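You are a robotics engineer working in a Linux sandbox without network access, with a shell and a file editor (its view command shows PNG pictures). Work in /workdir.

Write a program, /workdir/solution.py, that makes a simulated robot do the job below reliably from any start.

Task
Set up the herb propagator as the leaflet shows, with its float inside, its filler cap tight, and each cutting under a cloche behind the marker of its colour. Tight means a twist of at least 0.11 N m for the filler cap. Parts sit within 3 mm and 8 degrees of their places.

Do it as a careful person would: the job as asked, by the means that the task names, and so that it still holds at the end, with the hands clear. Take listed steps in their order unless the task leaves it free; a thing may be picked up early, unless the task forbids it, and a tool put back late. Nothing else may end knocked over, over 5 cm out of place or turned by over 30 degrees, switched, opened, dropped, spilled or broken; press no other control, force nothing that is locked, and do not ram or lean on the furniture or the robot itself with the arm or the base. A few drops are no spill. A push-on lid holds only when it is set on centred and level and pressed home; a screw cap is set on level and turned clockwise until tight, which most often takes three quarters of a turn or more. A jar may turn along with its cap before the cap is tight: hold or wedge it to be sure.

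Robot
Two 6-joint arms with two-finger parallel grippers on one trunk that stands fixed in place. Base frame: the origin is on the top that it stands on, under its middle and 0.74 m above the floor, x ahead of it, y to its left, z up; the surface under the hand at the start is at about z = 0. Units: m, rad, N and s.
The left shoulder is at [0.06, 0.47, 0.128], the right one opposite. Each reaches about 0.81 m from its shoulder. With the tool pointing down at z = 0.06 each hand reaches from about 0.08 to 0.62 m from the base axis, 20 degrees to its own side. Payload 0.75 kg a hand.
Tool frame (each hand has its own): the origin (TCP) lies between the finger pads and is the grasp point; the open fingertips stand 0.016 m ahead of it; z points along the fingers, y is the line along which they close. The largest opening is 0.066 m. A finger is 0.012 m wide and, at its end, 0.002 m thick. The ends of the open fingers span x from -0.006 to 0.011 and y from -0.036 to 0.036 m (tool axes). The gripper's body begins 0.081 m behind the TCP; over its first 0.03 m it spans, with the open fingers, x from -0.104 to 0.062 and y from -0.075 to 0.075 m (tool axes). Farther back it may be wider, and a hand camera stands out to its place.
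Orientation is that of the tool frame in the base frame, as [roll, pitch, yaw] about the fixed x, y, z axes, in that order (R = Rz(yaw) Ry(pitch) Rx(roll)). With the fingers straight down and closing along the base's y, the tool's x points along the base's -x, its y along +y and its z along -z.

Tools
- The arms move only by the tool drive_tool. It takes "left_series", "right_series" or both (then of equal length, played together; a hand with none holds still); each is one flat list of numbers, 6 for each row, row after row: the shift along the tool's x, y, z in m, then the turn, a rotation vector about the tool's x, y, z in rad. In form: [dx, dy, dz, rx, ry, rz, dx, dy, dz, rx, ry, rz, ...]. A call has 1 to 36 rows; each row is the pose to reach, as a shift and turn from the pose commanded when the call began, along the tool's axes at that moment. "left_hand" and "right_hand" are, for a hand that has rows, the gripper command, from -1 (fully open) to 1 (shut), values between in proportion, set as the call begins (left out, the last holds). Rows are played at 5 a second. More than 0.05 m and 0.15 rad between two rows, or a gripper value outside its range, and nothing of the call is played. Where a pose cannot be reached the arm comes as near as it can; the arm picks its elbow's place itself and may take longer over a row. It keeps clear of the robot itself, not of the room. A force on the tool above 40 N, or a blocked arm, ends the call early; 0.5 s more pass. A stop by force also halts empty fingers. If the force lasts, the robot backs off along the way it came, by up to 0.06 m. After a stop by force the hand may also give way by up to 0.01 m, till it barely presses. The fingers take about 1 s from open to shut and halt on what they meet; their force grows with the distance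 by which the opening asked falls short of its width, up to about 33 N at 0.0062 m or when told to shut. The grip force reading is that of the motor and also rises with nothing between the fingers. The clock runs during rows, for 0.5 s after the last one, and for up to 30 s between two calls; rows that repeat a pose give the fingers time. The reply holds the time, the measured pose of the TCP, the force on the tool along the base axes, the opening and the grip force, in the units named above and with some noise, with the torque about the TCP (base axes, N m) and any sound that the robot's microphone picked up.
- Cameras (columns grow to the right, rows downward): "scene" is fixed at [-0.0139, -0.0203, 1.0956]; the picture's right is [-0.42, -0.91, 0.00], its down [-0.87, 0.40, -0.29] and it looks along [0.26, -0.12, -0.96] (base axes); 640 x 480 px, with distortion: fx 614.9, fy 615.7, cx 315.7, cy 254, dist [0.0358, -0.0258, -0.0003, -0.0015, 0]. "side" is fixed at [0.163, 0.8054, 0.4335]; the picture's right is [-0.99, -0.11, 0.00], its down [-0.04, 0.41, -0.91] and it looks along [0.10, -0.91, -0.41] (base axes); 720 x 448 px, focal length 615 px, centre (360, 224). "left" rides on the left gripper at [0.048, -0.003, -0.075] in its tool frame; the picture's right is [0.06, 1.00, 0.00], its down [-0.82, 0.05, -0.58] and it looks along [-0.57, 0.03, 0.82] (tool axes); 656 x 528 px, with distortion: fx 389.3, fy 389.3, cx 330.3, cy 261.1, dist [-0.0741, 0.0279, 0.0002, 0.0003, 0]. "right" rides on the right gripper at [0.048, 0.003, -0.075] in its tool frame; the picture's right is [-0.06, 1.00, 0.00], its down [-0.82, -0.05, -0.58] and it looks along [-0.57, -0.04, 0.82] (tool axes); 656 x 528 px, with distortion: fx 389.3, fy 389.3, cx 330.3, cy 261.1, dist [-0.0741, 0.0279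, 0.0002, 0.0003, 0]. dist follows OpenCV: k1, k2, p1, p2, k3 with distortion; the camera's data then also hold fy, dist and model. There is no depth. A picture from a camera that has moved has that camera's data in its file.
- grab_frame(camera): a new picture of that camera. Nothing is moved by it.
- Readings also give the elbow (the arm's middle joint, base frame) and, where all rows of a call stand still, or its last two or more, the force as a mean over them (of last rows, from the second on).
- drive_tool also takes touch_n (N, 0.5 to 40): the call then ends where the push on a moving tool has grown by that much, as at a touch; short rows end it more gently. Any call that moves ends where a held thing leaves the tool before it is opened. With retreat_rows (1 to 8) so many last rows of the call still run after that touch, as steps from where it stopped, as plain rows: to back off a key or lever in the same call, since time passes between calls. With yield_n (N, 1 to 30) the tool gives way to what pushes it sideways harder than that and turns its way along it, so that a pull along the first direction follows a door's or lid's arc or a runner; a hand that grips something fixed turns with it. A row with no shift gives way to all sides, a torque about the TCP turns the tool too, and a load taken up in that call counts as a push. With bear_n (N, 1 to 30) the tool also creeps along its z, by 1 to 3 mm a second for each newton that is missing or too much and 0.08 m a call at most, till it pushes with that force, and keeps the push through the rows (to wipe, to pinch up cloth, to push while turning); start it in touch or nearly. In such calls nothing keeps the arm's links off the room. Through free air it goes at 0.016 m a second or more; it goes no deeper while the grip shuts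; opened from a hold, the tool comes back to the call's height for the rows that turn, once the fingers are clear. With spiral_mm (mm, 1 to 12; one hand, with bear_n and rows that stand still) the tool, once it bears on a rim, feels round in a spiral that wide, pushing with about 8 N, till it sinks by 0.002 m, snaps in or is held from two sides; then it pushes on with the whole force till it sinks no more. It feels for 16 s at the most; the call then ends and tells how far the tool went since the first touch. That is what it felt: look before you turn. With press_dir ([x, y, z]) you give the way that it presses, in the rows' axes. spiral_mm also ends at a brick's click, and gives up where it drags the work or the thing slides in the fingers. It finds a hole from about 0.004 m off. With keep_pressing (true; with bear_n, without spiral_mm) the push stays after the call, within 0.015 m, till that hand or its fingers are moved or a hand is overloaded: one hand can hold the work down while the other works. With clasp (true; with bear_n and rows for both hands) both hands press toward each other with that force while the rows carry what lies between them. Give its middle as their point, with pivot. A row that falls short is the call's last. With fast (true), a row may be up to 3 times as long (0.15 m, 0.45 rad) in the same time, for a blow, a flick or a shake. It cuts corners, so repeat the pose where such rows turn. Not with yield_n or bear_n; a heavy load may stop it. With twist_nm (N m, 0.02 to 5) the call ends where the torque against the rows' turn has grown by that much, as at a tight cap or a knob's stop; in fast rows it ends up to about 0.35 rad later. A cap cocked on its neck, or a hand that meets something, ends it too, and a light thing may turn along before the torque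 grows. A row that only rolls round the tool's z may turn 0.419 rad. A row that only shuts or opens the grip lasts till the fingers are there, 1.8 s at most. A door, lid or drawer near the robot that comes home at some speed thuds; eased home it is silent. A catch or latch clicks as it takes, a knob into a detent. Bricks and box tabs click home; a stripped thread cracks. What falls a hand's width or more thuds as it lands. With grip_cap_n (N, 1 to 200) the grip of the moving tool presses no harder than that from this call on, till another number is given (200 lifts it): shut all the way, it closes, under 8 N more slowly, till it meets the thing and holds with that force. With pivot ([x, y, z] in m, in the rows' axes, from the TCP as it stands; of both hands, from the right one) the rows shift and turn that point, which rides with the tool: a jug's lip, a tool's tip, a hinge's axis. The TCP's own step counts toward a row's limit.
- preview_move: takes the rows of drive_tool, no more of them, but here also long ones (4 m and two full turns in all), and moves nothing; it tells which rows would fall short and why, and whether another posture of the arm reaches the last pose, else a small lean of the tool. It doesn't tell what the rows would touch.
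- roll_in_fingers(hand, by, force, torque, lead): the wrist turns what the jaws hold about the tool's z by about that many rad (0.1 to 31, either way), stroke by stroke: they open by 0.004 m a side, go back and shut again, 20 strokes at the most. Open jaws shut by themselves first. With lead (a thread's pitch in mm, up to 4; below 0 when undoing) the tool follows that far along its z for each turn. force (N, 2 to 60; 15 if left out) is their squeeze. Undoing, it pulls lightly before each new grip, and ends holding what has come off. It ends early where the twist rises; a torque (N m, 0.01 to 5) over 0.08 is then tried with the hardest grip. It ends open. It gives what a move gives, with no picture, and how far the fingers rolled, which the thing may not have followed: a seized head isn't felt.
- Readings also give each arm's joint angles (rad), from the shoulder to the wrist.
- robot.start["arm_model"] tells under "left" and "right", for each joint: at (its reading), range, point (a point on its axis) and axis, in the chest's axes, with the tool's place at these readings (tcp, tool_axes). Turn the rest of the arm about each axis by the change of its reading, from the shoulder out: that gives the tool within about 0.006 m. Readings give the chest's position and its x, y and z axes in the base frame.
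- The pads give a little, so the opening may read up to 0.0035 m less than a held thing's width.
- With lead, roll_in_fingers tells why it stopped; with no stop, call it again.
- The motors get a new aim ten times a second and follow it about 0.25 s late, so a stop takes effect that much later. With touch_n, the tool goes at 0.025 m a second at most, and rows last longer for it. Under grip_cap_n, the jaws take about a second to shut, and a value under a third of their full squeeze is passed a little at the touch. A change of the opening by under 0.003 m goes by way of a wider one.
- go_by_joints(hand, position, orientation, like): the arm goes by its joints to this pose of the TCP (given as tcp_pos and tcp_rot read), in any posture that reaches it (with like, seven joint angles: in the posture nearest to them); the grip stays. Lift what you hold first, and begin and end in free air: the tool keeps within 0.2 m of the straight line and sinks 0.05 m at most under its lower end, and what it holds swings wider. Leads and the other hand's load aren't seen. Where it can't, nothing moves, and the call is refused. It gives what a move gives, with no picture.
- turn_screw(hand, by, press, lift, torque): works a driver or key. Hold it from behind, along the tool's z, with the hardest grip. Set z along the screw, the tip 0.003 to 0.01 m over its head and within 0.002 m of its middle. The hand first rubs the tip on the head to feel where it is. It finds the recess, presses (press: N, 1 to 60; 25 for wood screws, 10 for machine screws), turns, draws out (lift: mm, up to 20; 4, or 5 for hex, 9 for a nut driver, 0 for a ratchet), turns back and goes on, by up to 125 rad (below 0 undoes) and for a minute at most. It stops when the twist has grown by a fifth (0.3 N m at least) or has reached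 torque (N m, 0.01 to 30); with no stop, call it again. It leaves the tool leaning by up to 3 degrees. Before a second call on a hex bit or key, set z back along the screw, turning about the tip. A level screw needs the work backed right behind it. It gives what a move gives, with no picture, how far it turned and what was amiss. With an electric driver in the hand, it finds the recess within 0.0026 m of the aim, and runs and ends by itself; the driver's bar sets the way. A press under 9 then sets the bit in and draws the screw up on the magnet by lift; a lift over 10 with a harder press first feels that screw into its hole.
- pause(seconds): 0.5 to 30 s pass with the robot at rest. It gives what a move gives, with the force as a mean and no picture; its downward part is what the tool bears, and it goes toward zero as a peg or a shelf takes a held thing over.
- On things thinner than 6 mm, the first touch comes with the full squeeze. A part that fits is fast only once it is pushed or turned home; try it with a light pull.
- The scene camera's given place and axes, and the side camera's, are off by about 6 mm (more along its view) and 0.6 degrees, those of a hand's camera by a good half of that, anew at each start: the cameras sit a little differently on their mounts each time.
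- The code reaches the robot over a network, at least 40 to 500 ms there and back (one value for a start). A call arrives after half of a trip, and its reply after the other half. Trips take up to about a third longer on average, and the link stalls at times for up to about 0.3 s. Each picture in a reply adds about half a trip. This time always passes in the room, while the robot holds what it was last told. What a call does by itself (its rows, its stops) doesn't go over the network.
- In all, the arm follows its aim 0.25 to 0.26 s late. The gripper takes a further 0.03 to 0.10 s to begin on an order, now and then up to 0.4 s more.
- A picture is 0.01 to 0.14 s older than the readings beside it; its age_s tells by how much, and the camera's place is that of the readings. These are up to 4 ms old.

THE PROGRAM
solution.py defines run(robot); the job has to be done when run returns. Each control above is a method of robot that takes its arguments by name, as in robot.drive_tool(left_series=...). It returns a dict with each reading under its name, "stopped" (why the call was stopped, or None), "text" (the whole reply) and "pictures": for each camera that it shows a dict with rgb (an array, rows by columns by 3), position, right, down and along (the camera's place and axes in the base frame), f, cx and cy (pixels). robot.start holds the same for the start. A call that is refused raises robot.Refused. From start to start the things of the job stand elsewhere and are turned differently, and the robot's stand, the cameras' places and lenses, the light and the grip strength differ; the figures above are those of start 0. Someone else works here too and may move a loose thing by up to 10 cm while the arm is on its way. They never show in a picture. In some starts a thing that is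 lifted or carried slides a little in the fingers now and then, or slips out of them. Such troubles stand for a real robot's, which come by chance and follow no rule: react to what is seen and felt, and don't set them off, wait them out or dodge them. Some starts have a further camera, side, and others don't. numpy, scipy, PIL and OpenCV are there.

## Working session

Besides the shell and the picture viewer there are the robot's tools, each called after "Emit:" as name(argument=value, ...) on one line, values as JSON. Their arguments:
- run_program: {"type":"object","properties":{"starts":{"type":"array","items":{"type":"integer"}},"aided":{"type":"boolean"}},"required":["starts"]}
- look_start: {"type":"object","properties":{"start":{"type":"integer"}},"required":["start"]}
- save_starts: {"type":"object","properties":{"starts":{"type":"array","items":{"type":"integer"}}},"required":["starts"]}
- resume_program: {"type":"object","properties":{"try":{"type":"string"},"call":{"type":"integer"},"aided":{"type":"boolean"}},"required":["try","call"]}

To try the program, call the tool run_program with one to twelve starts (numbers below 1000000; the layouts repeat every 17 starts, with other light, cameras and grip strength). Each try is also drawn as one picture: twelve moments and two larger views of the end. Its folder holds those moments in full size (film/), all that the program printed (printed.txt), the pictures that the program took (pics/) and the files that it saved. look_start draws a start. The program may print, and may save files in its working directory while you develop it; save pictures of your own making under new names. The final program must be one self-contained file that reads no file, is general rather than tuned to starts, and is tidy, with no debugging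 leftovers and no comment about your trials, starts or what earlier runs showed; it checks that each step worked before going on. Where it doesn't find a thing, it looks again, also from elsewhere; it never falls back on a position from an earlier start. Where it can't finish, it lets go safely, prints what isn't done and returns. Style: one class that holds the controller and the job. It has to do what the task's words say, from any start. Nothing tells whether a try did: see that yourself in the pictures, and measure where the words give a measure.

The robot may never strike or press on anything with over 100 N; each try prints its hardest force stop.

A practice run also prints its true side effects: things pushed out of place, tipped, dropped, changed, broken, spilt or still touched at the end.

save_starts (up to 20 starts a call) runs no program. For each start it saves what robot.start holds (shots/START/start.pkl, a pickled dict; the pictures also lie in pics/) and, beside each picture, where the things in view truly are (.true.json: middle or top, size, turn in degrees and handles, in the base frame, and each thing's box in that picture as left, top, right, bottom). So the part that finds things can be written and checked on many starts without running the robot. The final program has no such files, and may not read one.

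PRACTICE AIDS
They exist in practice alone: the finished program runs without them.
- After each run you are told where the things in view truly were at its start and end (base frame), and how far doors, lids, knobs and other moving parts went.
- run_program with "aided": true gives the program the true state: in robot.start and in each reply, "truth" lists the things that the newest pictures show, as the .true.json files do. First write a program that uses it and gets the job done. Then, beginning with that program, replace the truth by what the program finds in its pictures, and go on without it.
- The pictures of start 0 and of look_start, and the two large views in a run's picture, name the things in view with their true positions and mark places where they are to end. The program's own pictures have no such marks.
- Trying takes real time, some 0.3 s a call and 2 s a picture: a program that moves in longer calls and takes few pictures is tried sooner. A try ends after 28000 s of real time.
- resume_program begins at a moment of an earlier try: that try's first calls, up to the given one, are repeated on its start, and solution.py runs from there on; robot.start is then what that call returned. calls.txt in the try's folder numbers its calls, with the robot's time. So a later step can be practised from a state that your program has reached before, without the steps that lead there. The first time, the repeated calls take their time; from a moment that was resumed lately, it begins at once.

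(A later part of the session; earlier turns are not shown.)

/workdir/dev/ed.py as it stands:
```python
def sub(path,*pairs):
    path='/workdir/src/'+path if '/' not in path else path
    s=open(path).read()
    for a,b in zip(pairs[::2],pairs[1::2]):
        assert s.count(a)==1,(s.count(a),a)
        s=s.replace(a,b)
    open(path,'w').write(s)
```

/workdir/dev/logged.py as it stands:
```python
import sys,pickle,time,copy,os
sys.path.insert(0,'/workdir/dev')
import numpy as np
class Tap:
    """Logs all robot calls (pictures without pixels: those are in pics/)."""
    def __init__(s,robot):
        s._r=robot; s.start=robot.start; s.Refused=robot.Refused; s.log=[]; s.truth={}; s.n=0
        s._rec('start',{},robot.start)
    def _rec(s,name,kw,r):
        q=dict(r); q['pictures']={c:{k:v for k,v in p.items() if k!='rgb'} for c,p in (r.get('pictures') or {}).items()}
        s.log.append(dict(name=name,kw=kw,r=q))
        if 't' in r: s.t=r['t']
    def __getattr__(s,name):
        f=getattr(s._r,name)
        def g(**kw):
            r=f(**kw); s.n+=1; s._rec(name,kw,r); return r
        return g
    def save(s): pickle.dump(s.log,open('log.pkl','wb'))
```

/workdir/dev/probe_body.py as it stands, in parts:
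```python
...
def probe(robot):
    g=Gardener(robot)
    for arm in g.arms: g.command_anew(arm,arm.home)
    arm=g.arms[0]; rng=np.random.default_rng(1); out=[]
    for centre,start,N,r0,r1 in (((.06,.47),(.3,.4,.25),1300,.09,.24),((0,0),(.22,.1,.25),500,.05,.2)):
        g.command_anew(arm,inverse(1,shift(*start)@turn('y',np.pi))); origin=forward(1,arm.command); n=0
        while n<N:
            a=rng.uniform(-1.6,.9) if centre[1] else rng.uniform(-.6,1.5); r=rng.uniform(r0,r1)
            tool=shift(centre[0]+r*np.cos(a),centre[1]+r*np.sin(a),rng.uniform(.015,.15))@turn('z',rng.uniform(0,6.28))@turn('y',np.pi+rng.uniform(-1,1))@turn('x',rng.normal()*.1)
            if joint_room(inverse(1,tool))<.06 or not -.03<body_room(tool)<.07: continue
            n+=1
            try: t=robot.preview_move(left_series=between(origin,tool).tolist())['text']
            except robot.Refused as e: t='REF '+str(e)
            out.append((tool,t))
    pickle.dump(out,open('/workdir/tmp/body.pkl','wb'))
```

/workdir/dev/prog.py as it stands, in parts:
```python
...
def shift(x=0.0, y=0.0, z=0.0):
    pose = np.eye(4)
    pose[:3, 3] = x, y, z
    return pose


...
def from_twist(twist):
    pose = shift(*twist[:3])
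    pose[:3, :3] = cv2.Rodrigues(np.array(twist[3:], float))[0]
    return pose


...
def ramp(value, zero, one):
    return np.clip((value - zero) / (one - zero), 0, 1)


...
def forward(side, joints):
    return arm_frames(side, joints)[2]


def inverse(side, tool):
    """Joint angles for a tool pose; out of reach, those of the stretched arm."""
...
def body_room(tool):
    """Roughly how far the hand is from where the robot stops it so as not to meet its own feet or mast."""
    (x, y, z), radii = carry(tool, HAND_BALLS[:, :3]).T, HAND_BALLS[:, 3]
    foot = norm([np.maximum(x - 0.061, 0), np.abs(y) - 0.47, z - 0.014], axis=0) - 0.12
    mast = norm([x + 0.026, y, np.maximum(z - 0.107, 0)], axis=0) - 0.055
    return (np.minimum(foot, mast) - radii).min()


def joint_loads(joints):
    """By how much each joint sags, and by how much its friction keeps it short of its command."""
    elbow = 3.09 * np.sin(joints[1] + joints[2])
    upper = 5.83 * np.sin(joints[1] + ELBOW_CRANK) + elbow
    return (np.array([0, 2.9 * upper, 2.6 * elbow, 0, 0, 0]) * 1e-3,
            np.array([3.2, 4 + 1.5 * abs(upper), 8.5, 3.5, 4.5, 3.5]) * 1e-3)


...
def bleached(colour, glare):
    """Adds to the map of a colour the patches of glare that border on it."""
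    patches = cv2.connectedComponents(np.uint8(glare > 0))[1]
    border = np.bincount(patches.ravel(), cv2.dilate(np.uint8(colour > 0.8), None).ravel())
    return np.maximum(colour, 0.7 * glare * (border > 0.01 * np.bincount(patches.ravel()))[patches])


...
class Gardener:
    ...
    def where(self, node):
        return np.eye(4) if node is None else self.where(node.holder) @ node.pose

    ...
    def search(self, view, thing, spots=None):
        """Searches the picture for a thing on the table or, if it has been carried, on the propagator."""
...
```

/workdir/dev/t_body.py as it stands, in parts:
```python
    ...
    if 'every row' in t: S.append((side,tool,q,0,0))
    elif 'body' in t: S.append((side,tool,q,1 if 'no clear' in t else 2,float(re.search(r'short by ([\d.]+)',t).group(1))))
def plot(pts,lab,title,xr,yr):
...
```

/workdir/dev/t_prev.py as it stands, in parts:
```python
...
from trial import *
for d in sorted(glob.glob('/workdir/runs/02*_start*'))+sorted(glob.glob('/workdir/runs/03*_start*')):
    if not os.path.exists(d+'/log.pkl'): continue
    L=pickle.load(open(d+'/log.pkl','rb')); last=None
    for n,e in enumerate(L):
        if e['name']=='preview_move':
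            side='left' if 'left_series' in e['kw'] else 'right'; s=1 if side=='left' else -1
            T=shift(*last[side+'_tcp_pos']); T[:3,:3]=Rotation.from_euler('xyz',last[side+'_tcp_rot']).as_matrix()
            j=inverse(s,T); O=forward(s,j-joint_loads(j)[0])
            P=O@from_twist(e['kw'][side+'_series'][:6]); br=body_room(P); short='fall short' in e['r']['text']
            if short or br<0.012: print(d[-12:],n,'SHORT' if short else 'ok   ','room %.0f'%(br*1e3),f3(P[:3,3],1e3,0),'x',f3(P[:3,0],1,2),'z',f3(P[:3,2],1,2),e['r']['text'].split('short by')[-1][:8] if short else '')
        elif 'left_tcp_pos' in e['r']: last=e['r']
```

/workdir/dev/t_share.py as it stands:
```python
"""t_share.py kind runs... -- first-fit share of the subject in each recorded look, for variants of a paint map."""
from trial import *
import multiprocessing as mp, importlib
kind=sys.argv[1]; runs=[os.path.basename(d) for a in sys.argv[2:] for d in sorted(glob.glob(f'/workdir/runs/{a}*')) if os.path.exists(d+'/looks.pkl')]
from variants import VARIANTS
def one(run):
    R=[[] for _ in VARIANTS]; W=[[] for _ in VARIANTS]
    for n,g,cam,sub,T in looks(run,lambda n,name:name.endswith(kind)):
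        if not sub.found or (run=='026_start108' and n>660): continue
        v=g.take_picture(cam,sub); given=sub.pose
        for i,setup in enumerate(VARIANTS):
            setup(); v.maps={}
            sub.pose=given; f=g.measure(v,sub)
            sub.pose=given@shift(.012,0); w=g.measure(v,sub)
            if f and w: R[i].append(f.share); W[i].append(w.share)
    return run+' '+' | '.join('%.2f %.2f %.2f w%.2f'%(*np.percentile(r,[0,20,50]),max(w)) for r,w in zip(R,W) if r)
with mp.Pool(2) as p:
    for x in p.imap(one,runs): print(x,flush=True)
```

```bash
cd /workdir/dev && cat > variants.py <<'EOF'
import prog,numpy as np
from prog import ramp,bleached
base=prog.likeness
def make(fn):
    def like(rgb,paint):
        r,g,b=np.moveaxis(rgb,-1,0); top=np.maximum(np.maximum(r,g),b)+8
        return fn(base(rgb,paint),r,g,b,top) if paint=='orange' else base(rgb,paint)
    def setup(): prog.likeness=like
    return setup
VARIANTS=[make(lambda o,r,g,b,t:o),make(lambda o,r,g,b,t:bleached(o,ramp(r/max(r.max(),220),.9,.96)*ramp((r-b)/t,.12,.22))),make(lambda o,r,g,b,t:bleached(o,ramp(r/max(r.max(),220),.94,.98)*ramp((r-b)/t,.12,.22))),make(lambda o,r,g,b,t:np.maximum(o,.7*ramp(r/max(r.max(),220),.9,.98)*ramp((r-b)/t,.12,.22)))]
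EOF
python t_share.py float 025 026
```

```text
025_start32 0.64 0.81 0.85 w0.63 | 0.84 0.86 0.90 w0.84 | 0.64 0.85 0.90 w0.63 | 0.84 0.86 0.91 w0.84
025_start44 0.66 0.70 0.80 w0.22 | 0.66 0.70 0.85 w0.17 | 0.66 0.73 0.87 w0.19 | 0.66 0.73 0.87 w0.17
025_start5 0.25 0.86 0.88 w0.45 | 0.25 0.86 0.88 w0.45 | 0.25 0.86 0.89 w0.45 | 0.15 0.88 0.89 w0.84
025_start56 0.77 0.82 0.87 w0.21 | 0.77 0.82 0.87 w0.21 | 0.77 0.82 0.87 w0.21 | 0.77 0.82 0.87 w0.21
025_start64 0.70 0.89 0.96 w0.16 | 0.70 0.90 0.97 w0.18 | 0.70 0.90 0.97 w0.18 | 0.70 0.90 0.97 w0.18
025_start65 0.81 0.83 0.92 w0.84 | 0.81 0.85 0.92 w0.87 | 0.81 0.85 0.92 w0.87 | 0.81 0.85 0.92 w0.87
025_start67 0.00 0.25 0.79 w0.52 | 0.00 0.25 0.79 w0.65 | 0.00 0.25 0.79 w0.65 | 0.00 0.31 0.79 w0.78
025_start80 0.00 0.33 0.85 w0.47 | 0.00 0.33 0.88 w0.47 | 0.00 0.33 0.87 w0.47 | 0.03 0.43 0.87 w0.80
026_start103 0.83 0.86 0.90 w0.21 | 0.83 0.86 0.90 w0.21 | 0.83 0.86 0.90 w0.21 | 0.83 0.86 0.90 w0.21
026_start104 0.86 0.88 0.90 w0.45 | 0.87 0.89 0.92 w0.45 | 0.87 0.89 0.92 w0.45 | 0.87 0.89 0.92 w0.45
026_start106 0.64 0.79 0.81 w0.64 | 0.81 0.83 0.90 w0.90 | 0.82 0.83 0.90 w0.90 | 0.81 0.83 0.90 w0.90
026_start108 0.71 0.75 0.80 w0.68 | 0.72 0.78 0.84 w0.68 | 0.72 0.78 0.82 w0.68 | 0.75 0.80 0.84 w0.79
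026_start111 0.70 0.75 0.84 w0.35 | 0.70 0.79 0.88 w0.25 | 0.70 0.79 0.88 w0.25 | 0.70 0.79 0.88 w0.25
026_start113 0.20 0.44 0.62 w0.29 | 0.21 0.73 0.79 w0.49 | 0.21 0.77 0.79 w0.49 | 0.24 0.75 0.79 w0.44
026_start116 0.69 0.73 0.83 w0.99 | 0.76 0.80 0.89 w0.99 | 0.69 0.80 0.88 w0.99 | 0.69 0.80 0.88 w0.99
026_start118 0.00 0.25 0.92 w0.17 | 0.00 0.25 0.94 w0.21 | 0.00 0.25 0.94 w0.21 | 0.06 0.50 0.94 w0.21
```

```bash
cd /workdir/dev && cat > t_body2.py <<'EOF'
from trial import *
import re
from scipy.optimize import least_squares
B=pickle.load(open('/workdir/tmp/body.pkl','rb'))
import collections
print(collections.Counter(re.sub(r'[\d.]+','N',t)[:110] for _,t in B).most_common(6))
P=[];S=[];W=[]
for tool,t in B:
    if 'fall short' not in t: P.append(tool);S.append(1);W.append(1)
    elif "meet the robot's body" in t: P.append(tool);S.append(-1);W.append(1)
for d in sorted(glob.glob('/workdir/runs/02*_start*')):
    if not os.path.exists(d+'/log.pkl'): continue
    L=pickle.load(open(d+'/log.pkl','rb')); last=None
    for n,e in enumerate(L):
        if e['name']=='preview_move':
            side='left' if 'left_series' in e['kw'] else 'right'; s=1 if side=='left' else -1
            T=shift(*last[side+'_tcp_pos']); T[:3,:3]=Rotation.from_euler('xyz',last[side+'_tcp_rot']).as_matrix()
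            j=inverse(s,T); Q=forward(s,j-joint_loads(j)[0])@from_twist(e['kw'][side+'_series'][:6]); short='fall short' in e['r']['text']
            if body_room(Q)<.03 and s==1:
                if short: P.append(Q@shift(z=-float(re.search(r'short by ([\d.]+)',e['r']['text'])[1])));S.append(0);W.append(1)
                P.append(Q);S.append(-1 if short else 1);W.append(2)
        elif 'left_tcp_pos' in e['r']: last=e['r']
P,S,W=map(np.array,(P,S,W)); pickle.dump((P,S,W),open('/workdir/tmp/body2.pkl','wb'))
r=np.array([body_room(p) for p in P]); print(len(P),(S<0).sum(),'wrong',((r>0)&(S<0)).sum(),((r<0)&(S>0)).sum(), np.sort(r[S<0])[-8:],np.sort(r[S>0])[:8])
EOF
python t_body2.py
```

```text
[('every row is in reach', 1137), ("left hand would fall short: row N (row N: the arm would meet the robot's body; short by N m and N rad; no clea", 444), ('left hand would fall short: row N (row N: joint N at its end (N is at the shoulder); short by N m and N rad; a', 161), ('left hand would fall short: row N (row N: joint N at its end (N is at the shoulder); short by N m and N rad; n', 39), ("left hand would fall short: row N (row N: the arm would meet the robot's body; short by N m and N rad; another", 18), ("left hand would fall short: row N (row N: the arm can't take that pose from this posture; short by N m and N r", 1)]
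1645 477 wrong 46 101 [0.009 0.009 0.009 0.01  0.01  0.011 0.014 0.02 ] [-0.023 -0.021 -0.02  -0.02  -0.019 -0.019 -0.018 -0.017]
```

```bash
cd /workdir/dev && cat > t_body3.py <<'EOF'
import pickle,numpy as np,multiprocessing as mp
from scipy.optimize import least_squares
P,S,W=pickle.load(open('/workdir/tmp/body2.pkl','rb'))
k=P[:,1,3]>.235; P,S,W=P[k],S[k],W[k]
def room(p,soft=0):
    b=p[8:].reshape(-1,4); b=np.vstack([b,b*(1,-1,1,1)])
    X=np.einsum('nij,kj->nki',P[:,:3,:3],b[:,:3])+P[:,None,:3,3]*1e3; x,y,z=np.moveaxis(X,-1,0)
    d1=np.sqrt((x-p[0])**2+(y-470)**2+(z-p[1])**2)-120
    d2=np.sqrt((x-p[3])**2+(y-470)**2+np.maximum(z-p[4],0)**2)-p[5]
    d=np.c_[d1-b[:,3],d2-b[:,3]]; m=d.min(1)
    return m if not soft else m-soft*np.log(np.exp(-(d-m[:,None])/soft).sum(1))
def res(p,sc,p0):
    r=room(p,sc/2)/sc
    return np.r_[W*np.where(S==0,r*.5,np.sqrt(2*np.logaddexp(0,-S*r))),(p-p0)/100]
def fit(seed):
    rng=np.random.default_rng(seed)
    b=np.array([(0,25,-20,35),(0,24,-68,55),(-11,1,-95,60),(-77,1,-95,30),(48,1,-80,30),(0,1,-150,50)],float)
    p0=np.r_[61,14,120,60,130,70,0,0,b.ravel()]; p=p0+rng.normal(size=len(p0))*8
    for sc in (3,1): o=least_squares(res,p,args=(sc,p0),max_nfev=60); p=o.x
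    r=room(p); return o.cost,int(((r>0)&(S<0)).sum()),int(((r<0)&(S>0)).sum()),r[S<0].max(),r[S>0].min(),p
if __name__=='__main__':
    with mp.Pool(2) as pool: R=sorted(pool.map(fit,range(10)),key=lambda x:x[0])
    print(len(P))
    for r in R[:3]: print(np.round(r[:5],1),np.round(r[5][:6]),np.round(r[5][8:]).reshape(-1,4).tolist())
EOF
time OMP_NUM_THREADS=1 python t_body3.py
```

```text
1256
[427.6  35.   39.   13.9 -23.7] [ 62.   2. 120.  46. 127.  47.] [[52.0, 9.0, 97.0, -68.0], [-9.0, 34.0, -65.0, 47.0], [19.0, 42.0, -62.0, 36.0], [-83.0, 9.0, -118.0, 31.0], [7.0, -32.0, 3.0, 19.0], [11.0, -23.0, -181.0, 62.0]]
[510.8  33.   43.   16.  -29.9] [ 64.   6. 120.  52. 149.  39.] [[7.0, 16.0, 2.0, 24.0], [-4.0, 35.0, -42.0, 35.0], [-6.0, 0.0, -86.0, 56.0], [-110.0, -21.0, -108.0, -2.0], [12.0, -37.0, -70.0, 41.0], [-13.0, 32.0, -120.0, 52.0]]
[517.9  42.   45.   16.1 -29.2] [ 65.   6. 120.  47. 140.  45.] [[6.0, 16.0, -3.0, 27.0], [-0.0, 28.0, -68.0, 52.0], [-19.0, 0.0, -121.0, 69.0], [-157.0, 54.0, -83.0, -59.0], [68.0, 27.0, -69.0, -4.0], [-7.0, -39.0, -148.0, 45.0]]
real	0m41.747s
user	1m4.289s
sys	0m6.416s
```

```bash
cd /workdir/dev && python - <<'EOF'
from ed import sub
sub('/workdir/dev/t_body2.py',"P=[];S=[];W=[]","P=[];S=[];W=[];O=[]","for d in sorted(","O=[66]*len(P)\nfor d in sorted(",";W.append(2)\n",";W.append(2);O+=[last[side+'_width']*1e3]*(len(P)-len(O))\n","P,S,W=map(np.array,(P,S,W)); pickle.dump((P,S,W)","P,S,W,O=map(np.array,(P,S,W,O)); pickle.dump((P,S,W,O)")
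EOF
python t_body2.py >/dev/null; cat > t_body3.py <<'EOF'
import pickle,numpy as np,multiprocessing as mp,sys
from scipy.optimize import least_squares
P,S,W,O=pickle.load(open('/workdir/tmp/body2.pkl','rb'))
k=P[:,1,3]>.235; P,S,W,O=P[k],S[k],W[k],O[k]
def room(p,soft=0):
    b=p[6:].reshape(-1,4); b=np.vstack([b,b*(1,-1,1,1)]); n=len(b)//2
    mv=np.zeros(2*n); mv[:2]=1; mv[n:n+2]=-1
    X=np.einsum('nij,kj->nki',P[:,:3,:3],b[:,:3])+P[:,None,:3,3]*1e3+P[:,None,:3,1]*((O[:,None]-66)/2*mv*p[2]/10)[...,None]; x,y,z=np.moveaxis(X,-1,0)
    d1=np.sqrt(np.maximum(x-p[0],0)**2+(y-470)**2+(z-p[1])**2)-120
    d2=np.sqrt((x-p[3])**2+(y-470)**2+np.maximum(z-p[4],0)**2)-p[5]
    d=np.c_[d1-b[:,3],d2-b[:,3]]; m=d.min(1)
    return m if not soft else m-soft*np.log(np.exp(-(d-m[:,None])/soft).sum(1))
def res(p,sc,p0):
    r=room(p,sc/2)/sc
    return np.r_[W*np.where(S==0,r*.5,np.sqrt(2*np.logaddexp(0,-S*r))),(p-p0)/40]
def fit(seed):
    rng=np.random.default_rng(seed)
    b=np.array([(5,33,3,20),(0,35,-40,30),(0,34,-68,47),(-83,1,-110,30),(48,1,-80,30),(0,1,-170,60)],float)
    p0=np.r_[61,5,5,60,130,50,b.ravel()]; p=p0+rng.normal(size=len(p0))*6
    for sc in (3,1): o=least_squares(res,p,args=(sc,p0),max_nfev=60,loss='soft_l1',f_scale=2); p=o.x
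    r=room(p); return o.cost,int(((r>0)&(S<0)).sum()),int(((r<0)&(S>0)).sum()),r[S<0].max(),r[S>0].min(),p
if __name__=='__main__':
    with mp.Pool(2) as pool: R=sorted(pool.map(fit,range(8)),key=lambda x:x[0])
    for r in R[:3]: print(np.round(r[:5],1),np.round(r[5][:6]),np.round(r[5][6:]).reshape(-1,4).tolist())
    r=room(R[0][5]); print(np.round(r[O<66-1e-9]).astype(int).tolist(),S[O<66-1e-9].tolist())
    for i in np.argsort(r*S)[:12]: print(S[i],round(r[i]),np.round(P[i,:3,3]*1e3),np.round(P[i,:3,0],1),np.round(P[i,:3,2],1))
EOF
OMP_NUM_THREADS=1 python t_body3.py
```

```text
[297.8  27.   46.   16.7 -25.1] [ 68.   9.   4.  47. 142.  46.] [[20.0, 33.0, 23.0, -3.0], [-3.0, 30.0, -6.0, 17.0], [0.0, 29.0, -71.0, 49.0], [-84.0, -0.0, -121.0, 26.0], [50.0, 20.0, -73.0, 11.0], [-4.0, 1.0, -170.0, 58.0]]
[303.7  25.   47.   13.4 -26.7] [ 69.   7.   3.  52. 135.  48.] [[7.0, 23.0, 4.0, 19.0], [-16.0, 49.0, -48.0, 18.0], [-14.0, 24.0, -103.0, 51.0], [-93.0, -2.0, -113.0, 16.0], [18.0, -43.0, -64.0, 29.0], [-1.0, -24.0, -187.0, 65.0]]
[307.7  30.   47.   15.3 -26.7] [ 68.   7.   3.  48. 133.  50.] [[7.0, 23.0, 4.0, 19.0], [23.0, 51.0, -59.0, 20.0], [-3.0, 27.0, -70.0, 49.0], [-86.0, -2.0, -116.0, 23.0], [37.0, 4.0, -71.0, 24.0], [3.0, -20.0, -184.0, 63.0]]
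[5, -2, 1, -2, 0, -14, 1, -7, 2, -3, 0, -14, 1, 21, 21, 21, 27, 28, 10, 0, 3, -3, 5, -4, 4, -5, -21, 3, -2, 1, -7, 6, -4, 3, 2, -15, 1, 0, -7, 8, 12] [0, -1, 0, -1, 0, -1, 0, -1, 0, -1, 0, -1, 1, 1, 1, 1, 1, 1, 0, -1, 0, -1, 0, -1, 1, 0, -1, 0, -1, 0, -1, 0, -1, 1, 0, -1, 1, 0, -1, 1, 1]
1 -25 [107. 356.  26.] [-0.1  0.9  0.5] [-0.1  0.4 -0.9]
1 -21 [155. 527. 102.] [ 0.4 -0.7 -0.5] [-0.4  0.4 -0.8]
1 -21 [185. 498.  29.] [-0.8 -0.2  0.5] [-0.5 -0.2 -0.8]
-1 17 [174. 594. 127.] [0.7 0.2 0.7] [ 0.7  0.2 -0.7]
1 -16 [138. 416. 113.] [-1.  -0.1  0.3] [-0.3 -0.  -1. ]
-1 14 [284. 527.  47.] [ 0.9 -0.1  0.5] [ 0.5 -0.2 -0.9]
-1 13 [200. 527. 102.] [-0.  -1.   0.2] [ 0.1 -0.2 -1. ]
-1 12 [185. 554. 103.] [-0.4  0.9  0.1] [ 0.1  0.1 -1. ]
1 -12 [131. 388. 113.] [ 0.7  0.5 -0.5] [-0.5 -0.2 -0.8]
1 -12 [163. 385.  30.] [-0.7  0.7  0.2] [-0.1  0.2 -1. ]
1 -11 [137. 530. 114.] [-1.  -0.1 -0.1] [ 0.2 -0.2 -1. ]
-1 11 [204. 378.  59.] [-0.1 -0.9  0.3] [-0.2 -0.3 -0.9]
```

```bash
cd /workdir/dev && OMP_NUM_THREADS=1 python - <<'EOF'
import pickle,numpy as np
from scipy.optimize import least_squares
P,S,W,O=pickle.load(open('/workdir/tmp/body2.pkl','rb'))
W=np.where(O<66,3,1)
def balls(p):
    b=p[6:].reshape(-1,4).copy(); b[2:,1]=0
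    return np.vstack([b[:2]*(1,-1,1,1),b])
def room(p,soft=0):
    b=balls(p)
    X=np.einsum('nij,kj->nki',P[:,:3,:3],b[:,:3])+P[:,None,:3,3]*1e3; x,y,z=np.moveaxis(X,-1,0)
    d1=np.sqrt(np.maximum(x-p[0],0)**2+(abs(y)-470)**2+(z-p[1])**2)-120
    d2=np.sqrt((x-p[3])**2+y**2+np.maximum(z-p[4],0)**2)-p[5]
    d=np.c_[d1-b[:,3],d2-b[:,3]]; m=d.min(1)
    return m if not soft else m-soft*np.log(np.exp(-(d-m[:,None])/soft).sum(1))
def res(p,sc,p0):
    r=room(p,sc/2)/sc
    return np.r_[W*np.where(S==0,r*.5,np.sqrt(2*np.logaddexp(0,-S*r))),(p-p0)/15]
p0=np.r_[61,14,0,-26,107,55,np.ravel([(3,25,-5,25),(0,28,-68,50),(10,0,5,25),(-11,0,-95,60),(-80,0,-110,28),(0,0,-175,60)])].astype(float); p=p0
for sc in (3,1.5): p=least_squares(res,p,args=(sc,p0),max_nfev=80,loss='soft_l1',f_scale=3).x
p=np.round(p); r=room(p); print(p[:6],balls(p).tolist(),((r>0)&(S<0)).sum(),((r<0)&(S>0)).sum(),r[S<0].max(),r[S>0].min())
k=O<66; print(sorted(np.round(r[k&(S<0)]).tolist()),sorted(np.round(r[k&(S>0)]).tolist()))
EOF
```

```text
[ 61.  16.   0. -42. 109.  61.] [[16.0, -32.0, 8.0, 5.0], [-2.0, -18.0, -58.0, 54.0], [16.0, 32.0, 8.0, 5.0], [-2.0, 18.0, -58.0, 54.0], [25.0, 0.0, 36.0, -11.0], [-4.0, 0.0, -103.0, 65.0], [-71.0, 0.0, -87.0, 27.0], [-4.0, 0.0, -176.0, 55.0]] 66 71 18.312655576203753 -23.666479756993255
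[-21.0, -15.0, -11.0, -11.0, -11.0, -10.0, -10.0, -8.0, -7.0, -6.0, -5.0, -4.0, -3.0, -2.0, -2.0] [-1.0, 0.0, 1.0, 3.0, 4.0, 13.0, 17.0, 17.0, 20.0, 23.0, 24.0, 27.0, 29.0, 31.0, 37.0, 42.0]
```

```bash
cd /workdir/dev && OMP_NUM_THREADS=1 python - <<'EOF'
import pickle,numpy as np
from scipy.optimize import least_squares
P,S,W,O=pickle.load(open('/workdir/tmp/body2.pkl','rb'))
W=np.where(O<66,3,1)
def balls(p):
    b=p[6:].reshape(-1,4).copy(); b[2:,1]=0
    return np.vstack([b[:2]*(1,-1,1,1),b])
def room(p,soft=0):
    b=balls(p)
    X=np.einsum('nij,kj->nki',P[:,:3,:3],b[:,:3])+P[:,None,:3,3]*1e3; x,y,z=np.moveaxis(X,-1,0)
    d1=np.sqrt(np.maximum(x-p[0],0)**2+(abs(y)-470)**2+(z-p[1])**2)-120
    d2=np.sqrt((x+26)**2+y**2+np.maximum(z-p[4],0)**2)-p[5]
    d=np.c_[d1-b[:,3],d2-b[:,3]]; m=d.min(1)
    return m if not soft else m-soft*np.log(np.exp(-(d-m[:,None])/soft).sum(1))
def res(p,sc,p0):
    r=room(p,sc/2)/sc
    return np.r_[W*np.where(S==0,r*.5,np.sqrt(2*np.logaddexp(0,-S*r))),(p-p0)/15,np.minimum(p[9::4]-5,0)*3]
p0=np.r_[61,14,0,-26,107,55,np.ravel([(16,32,8,6),(0,18,-58,54),(15,0,20,6),(-4,0,-103,65),(-71,0,-87,28),(0,0,-175,55)])].astype(float); p=p0
for sc in (3,1.5): p=least_squares(res,p,args=(sc,p0),max_nfev=80,loss='soft_l1',f_scale=3).x
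p=np.round(p); r=room(p); print(p[:6],balls(p).tolist(),((r>0)&(S<0)).sum(),((r<0)&(S>0)).sum(),r[S<0].max(),r[S>0].min())
k=O<66; print(sorted(np.round(r[k&(S<0)]).tolist()),sorted(np.round(r[k&(S>0)]).tolist()))
EOF
cat t_scene.py
```

```text
[ 61.  14.   0. -26. 119.  45.] [[15.0, -31.0, 6.0, 9.0], [-2.0, -18.0, -55.0, 53.0], [15.0, 31.0, 6.0, 9.0], [-2.0, 18.0, -55.0, 53.0], [18.0, 0.0, 21.0, 5.0], [-8.0, 0.0, -107.0, 67.0], [-81.0, 0.0, -80.0, 19.0], [-6.0, 0.0, -176.0, 57.0]] 69 67 19.7892031731011 -27.643671279538353
[-21.0, -15.0, -12.0, -11.0, -10.0, -10.0, -10.0, -8.0, -8.0, -6.0, -5.0, -5.0, -3.0, -3.0, -2.0] [-0.0, 0.0, 1.0, 3.0, 4.0, 13.0, 17.0, 17.0, 20.0, 23.0, 23.0, 24.0, 29.0, 31.0, 36.0, 46.0]
from tools import *
ims=[]
for run in SURVEYS:
    n=int(run.split('start')[1]); r=Replay(run); g=Gardener(r); t0=time.time()
    v=g.look(next(r.frames(g))); er=errors(g,truth_of(n))
    bad=[f"{g.things[i].name}:{(e[0]*1000).round().astype(int)},{e[1]:.0f},{'' if g.things[i].round else round(e[2])}" for i,e in er.items() if norm(e[0])>0.03 or abs(e[1])>25 or (g.things[i].kind in('deck','trough') and abs(e[2])>5)]
    print(n,f'{time.time()-t0:.1f}s','missing',[t.name for t in g.things if not t.found],'BAD',bad)
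    ims.append(overlay(g,v,1))
mont(ims[:12],3,'/workdir/tmp/o.png')
```

```bash
cd /workdir && ls && cat build.sh && wc -l src/* && cat src/a_geometry.py && cat solution.py
```

```text
build.sh
dev
pics
runs
shots
solution.py
src
start0
tmp
#!/bin/bash
cd /workdir && cat src/?_*.py > dev/prog.py
  276 src/a_geometry.py
  174 src/b_models.py
  338 src/c_vision.py
   70 src/d_reach.py
  257 src/e_filter.py
  177 src/f_motion.py
  116 src/g_plan.py
  379 src/h_job.py
 1787 total
"""Sets up the herb propagator: float, deck, filler cap, net pots, cuttings, cloches, markers.

Every part has a shape model whose outline is fitted to the pictures. One Kalman filter keeps the
parts' poses together with the errors of the arms and cameras, so each look also calibrates the
robot. Grasps and paths are planned against these models, and each part is measured in its place
before the next one is fetched. Shapes are given in millimetres, all else in metres and radians.
"""
import collections
import contextlib
import functools
import itertools
import operator
from types import SimpleNamespace as Record

import cv2
import numpy as np
from scipy.linalg import block_diag
from scipy.spatial import ConvexHull, cKDTree
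from scipy.spatial.transform import Rotation

MM = 0.001
DEG = np.pi / 180
Y, Z = np.eye(3)[1:]
norm = np.linalg.norm
first_of, cost_of = operator.itemgetter(0), operator.attrgetter("cost")


# ---------------------------------------------------------------- poses

def shift(x=0.0, y=0.0, z=0.0):
    pose = np.eye(4)
    pose[:3, 3] = x, y, z
    return pose


def turn(axis, angle):
    i, j = {"x": (1, 2), "y": (2, 0), "z": (0, 1)}[axis]
    pose = np.eye(4)
    pose[i, i] = pose[j, j] = np.cos(angle)
    pose[j, i] = np.sin(angle)
    pose[i, j] = -pose[j, i]
    return pose


def invert(pose):
    result = np.eye(4)
    result[:3, :3] = pose[:3, :3].T
    result[:3, 3] = -pose[:3, 3] @ pose[:3, :3]
    return result


def carry(pose, points):
    return points @ pose[:3, :3].T + pose[:3, 3]


def from_twist(twist):
    pose = shift(*twist[:3])
    pose[:3, :3] = cv2.Rodrigues(np.array(twist[3:], float))[0]
    return pose


def between(first, second):
    """The shift and rotation vector that lead from one pose to another, in the first one's axes."""
    step = invert(first) @ second
    return np.r_[step[:3, 3], Rotation.from_matrix(step[:3, :3]).as_rotvec()]


def adjoint(pose):
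    result = np.kron(np.eye(2), pose[:3, :3])
    result[:3, 3:] = np.cross(pose[:3, 3], pose[:3, :3].T).T
    return result


def unit(vectors):
    return vectors / np.maximum(norm(vectors, axis=-1, keepdims=True), 1e-12)


def angle_between(first, second):
    return np.arccos(np.clip(unit(first) @ unit(second), -1, 1))


def ramp(value, zero, one):
    return np.clip((value - zero) / (one - zero), 0, 1)


# ---------------------------------------------------------------- arm

UPPER_ARM, FOREARM, HAND_LENGTH, ELBOW_CRANK = 0.30585, 0.3, 0.1997, 0.19595
JOINT_LOW = np.array([-2.9, -1.7, 0.42, -2.9, 0.3, -2.95])
JOINT_HIGH = np.array([2.9, 1.17, 3.0, 2.9, 2.15, 2.95])
HAND_BALLS = np.array([(0, 25, -20, 35), (0, -25, -20, 35), (0, 24, -68, 55), (0, -24, -68, 55),
                       (-11, 0, -95, 68), (-77, 0, -95, 30)]) * MM
JOINT_LEVERS = np.array([0.5, 0.5, 0.35, 0.15, 0.15, 0.1])
JOINT_DOUBT = np.array([8, 8, 8, 35, 35, 35]) * 1e-3
JOINT_DRIFT = np.array([0.2, 0.2, 0.2, 0.6, 0.6, 0.6]) * 1e-3
ROLL = np.eye(6)[5]
FULL_OPENING = 0.066
FINGERTIP = 16
PADS = shift(z=0.01)
HAND_CAMERA = np.array([0.048, 0, -0.075])


def shoulder(side):
    return np.array([0.06, 0.47 * side, 0.128])


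def arm_frames(side, joints):
    """Poses of the elbow, the wrist and the tool."""
    waist = shift(*shoulder(side)) @ turn("z", -side * joints[0])
    elbow = waist @ turn("y", joints[1] + ELBOW_CRANK) @ shift(z=UPPER_ARM)
    wrist = elbow @ turn("y", joints[2] - ELBOW_CRANK) @ shift(z=FOREARM)
    hand = wrist @ turn("z", -side * joints[3]) @ turn("y", joints[4]) @ turn("z", -side * joints[5])
    return elbow, wrist, hand @ shift(z=HAND_LENGTH)


def forward(side, joints):
    return arm_frames(side, joints)[2]


def inverse(side, tool):
    """Joint angles for a tool pose; out of reach, those of the stretched arm."""
    wrist = tool[:3, 3] - tool[:3, 2] * HAND_LENGTH - shoulder(side)
    heading = np.arctan2(wrist[1], wrist[0])
    cosine = (wrist @ wrist - UPPER_ARM ** 2 - FOREARM ** 2) / (2 * UPPER_ARM * FOREARM)
    bend = np.arccos(max(-1.0, min(1.0, cosine)))
    lean = (np.arctan2(np.hypot(*wrist[:2]), wrist[2])
            - np.arctan2(FOREARM * np.sin(bend), UPPER_ARM + FOREARM * np.cos(bend)))
    rest = (turn("z", heading) @ turn("y", lean + bend))[:3, :3].T @ tool[:3, :3]
    return np.array([-side * heading, lean - ELBOW_CRANK, bend + ELBOW_CRANK,
                     -side * np.arctan2(rest[1, 2], rest[0, 2]), np.arccos(min(1.0, rest[2, 2])),
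                     -side * np.arctan2(rest[2, 1], -rest[2, 0])])


def joint_room(joints):
    """How far the joints are from a limit, or from folding the hand's bracket onto the forearm."""
    folding = JOINT_HIGH[4] - 0.45 * ramp(abs(joints[5]), 1.6, 2.4) - joints[4]
    return min((joints - JOINT_LOW).min(), (JOINT_HIGH - joints).min(), folding)


def body_room(tool):
    """Roughly how far the hand is from where the robot stops it so as not to meet its own feet or mast."""
    (x, y, z), radii = carry(tool, HAND_BALLS[:, :3]).T, HAND_BALLS[:, 3]
    foot = norm([np.maximum(x - 0.061, 0), np.abs(y) - 0.47, z - 0.014], axis=0) - 0.12
    mast = norm([x + 0.026, y, np.maximum(z - 0.107, 0)], axis=0) - 0.055
    return (np.minimum(foot, mast) - radii).min()


def joint_loads(joints):
    """By how much each joint sags, and by how much its friction keeps it short of its command."""
    elbow = 3.09 * np.sin(joints[1] + joints[2])
    upper = 5.83 * np.sin(joints[1] + ELBOW_CRANK) + elbow
    return (np.array([0, 2.9 * upper, 2.6 * elbow, 0, 0, 0]) * 1e-3,
            np.array([3.2, 4 + 1.5 * abs(upper), 8.5, 3.5, 4.5, 3.5]) * 1e-3)


# ---------------------------------------------------------------- solids

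def ring(centre, radius, count):
    """Points on a level circle and their tangents."""
    angles = (np.arange(count) + 0.5) * 2 * np.pi / count
    spokes = np.c_[np.cos(angles), np.sin(angles), np.zeros(count)]
    return centre + radius * spokes, np.cross(Z, spokes)


def stroke(start, end, pitch):
    """Points on a straight edge and their tangents."""
    count = int(norm(end - start) / pitch + 0.2)
    parts = (np.arange(count)[:, None] + 0.5) / max(count, 1)
    return start + (end - start) * parts, np.tile(unit(end - start), (count, 1))


def joined(curves):
    return tuple(np.vstack(column) for column in zip(*curves))


def wedge(corners, paint, pitch=3, bores=()):
    """A convex solid with eight corners, ordered like those of a box, and upright bores (x, y, r)."""
    corners, pitch = np.array(corners, float) * MM, pitch * MM
    bores = np.reshape(bores, (-1, 3)) * MM
    edges = [stroke(corners[i], corners[i | bit], pitch) for i in range(8) for bit in (1, 2, 4) if not i & bit]
    edges += [ring(np.array([x, y, corners[:, 2].max()]), r, int(8 + r / MM)) for x, y, r in bores]
    counts = [int(norm(corners[bit] - corners[0]) / max(pitch, 4 * MM)) + 2 for bit in (4, 2, 1)]
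    grid = np.array(list(itertools.product(*[np.linspace(0, 1, count) for count in counts])))
    grid = grid[(grid % 1 == 0).any(1)]
    skin = np.abs(grid[:, None] - list(itertools.product((1, 0), repeat=3))).prod(2) @ corners
    planes = np.unique(ConvexHull(corners).equations.round(9), axis=0)
    return Record(paint=paint, edges=joined(edges), skin=skin, hull=corners,
                  planes=planes, bores=bores, profile=None)


def block(xs, ys, zs, paint, pitch=3, bores=()):
    return wedge(list(itertools.product(xs, ys, zs)), paint, pitch, bores)


def lathe(profile, paint, pitch=3, at=(0, 0)):
    """A surface of revolution about an upright axis, from (radius, height) pairs."""
    profile, pitch, axis = np.array(profile, float) * MM, pitch * MM, np.r_[at, 0] * MM
    edges = joined([ring(axis + z * Z, r, int(2 * np.pi * r / pitch) + 3) for r, z in profile if r > 0])
    dense = np.vstack([np.linspace(a, b, int(norm(b - a) / (1.5 * pitch)) + 2)
                       for a, b in zip(profile, profile[1:])])
    skin = np.vstack([ring(axis + z * Z, r, int(5 * r / pitch) + 1)[0] for r, z in np.unique(dense, axis=0)])
    return Record(paint=paint, edges=edges, skin=skin, hull=edges[0], profile=profile, axis=axis, pitch=pitch)


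def contour(solid, eye):
    """Points and tangents of all the lines at which a solid may show an edge to the eye."""
    if solid.profile is None:
        return solid.edges
    curves = [solid.edges]
    eye = eye - solid.axis
    bearing, away = np.arctan2(eye[1], eye[0]), max(np.hypot(*eye[:2]), 1e-6)
    for (r0, z0), (r1, z1) in zip(solid.profile, solid.profile[1:]):
        cosine = (r0 + (r1 - r0) * (eye[2] - z0) / (z1 - z0)) / away if z0 != z1 else 1
        if abs(cosine) < 1:
            for angle in (bearing + np.arccos(cosine), bearing - np.arccos(cosine)):
                spoke = np.array([np.cos(angle), np.sin(angle), 0])
                ends = solid.axis + r0 * spoke + z0 * Z, solid.axis + r1 * spoke + z1 * Z
                curves.append(stroke(*ends, solid.pitch))
    return joined(curves)


def depth_to(solid, eye, rays):
    """How far each ray from the eye runs before it meets the solid."""
    with np.errstate(all="ignore"):
        if solid.profile is None:
            slope = rays @ solid.planes[:, :3].T
            cut = -(solid.planes[:, :3] @ eye + solid.planes[:, 3]) / slope
            enter, leave = np.where(slope < 0, cut, 0).max(1), np.where(slope >= 0, cut, 9).min(1)
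            met = (enter > 0) & (enter < leave)
            for x, y, r in solid.bores:
                met &= np.maximum(*[norm(eye[:2] + rays[:, :2] * t[:, None] - (x, y), axis=1)
                                    for t in (enter, leave)]) > r
            return np.where(met, enter, np.inf)
        eye = eye - solid.axis
        depth = np.full(len(rays), np.inf)
        square, mixed, away = (rays[:, :2] ** 2).sum(1), rays[:, :2] @ eye[:2], eye[:2] @ eye[:2]
        for (r0, z0), (r1, z1) in zip(solid.profile, solid.profile[1:]):
            if z0 == z1:
                t = (z0 - eye[2]) / rays[:, 2]
                r = np.sqrt(away + 2 * mixed * t + square * t * t)
                depth = np.where((t > 0) & (t < depth) & ((r - r0) * (r - r1) <= 0), t, depth)
                continue
            flare = (r1 - r0) / (z1 - z0)
            r = r0 + flare * (eye[2] - z0)
            a, b = square - (flare * rays[:, 2]) ** 2, mixed - r * flare * rays[:, 2]
            root = np.sqrt(b * b - a * (away - r * r))
            for t in ((-b - root) / a, (-b + root) / a):
                z = eye[2] + t * rays[:, 2]
                depth = np.where((t > 0) & (t < depth) & ((z - z0) * (z - z1) <= 0), t, depth)
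        return depth


def shape_of(solids):
    skin = np.vstack([solid.skin for solid in solids])
    middle = (skin.min(0) + skin.max(0)) / 2
    return Record(solids=solids, skin=skin, middle=middle, radius=norm(skin - middle, axis=1).max())


def cast(bodies, spots):
    """Depth and paint that a camera sees at the spots (x/z, y/z); bodies are (shape, pose) pairs."""
    rays = np.c_[spots, np.ones(len(spots))]
    directions = unit(rays)
    depth, paint = np.full(len(rays), np.inf), np.full(len(rays), "", "U6")
    for shape, pose in bodies:
        middle = carry(pose, shape.middle)
        near = np.flatnonzero(middle @ middle - (directions @ middle) ** 2 < shape.radius ** 2 * 1.02)
        if not len(near):
            continue
        eye, local = invert(pose)[:3, 3], rays[near] @ pose[:3, :3]
        for solid in shape.solids:
            found = depth_to(solid, eye, local)
            first = found < depth[near]
            depth[near[first]], paint[near[first]] = found[first], solid.paint
    return depth, paint


import sys; sys.path.insert(0,'/workdir/dev')
from trial import *
def run(robot):
    trial(robot)
```

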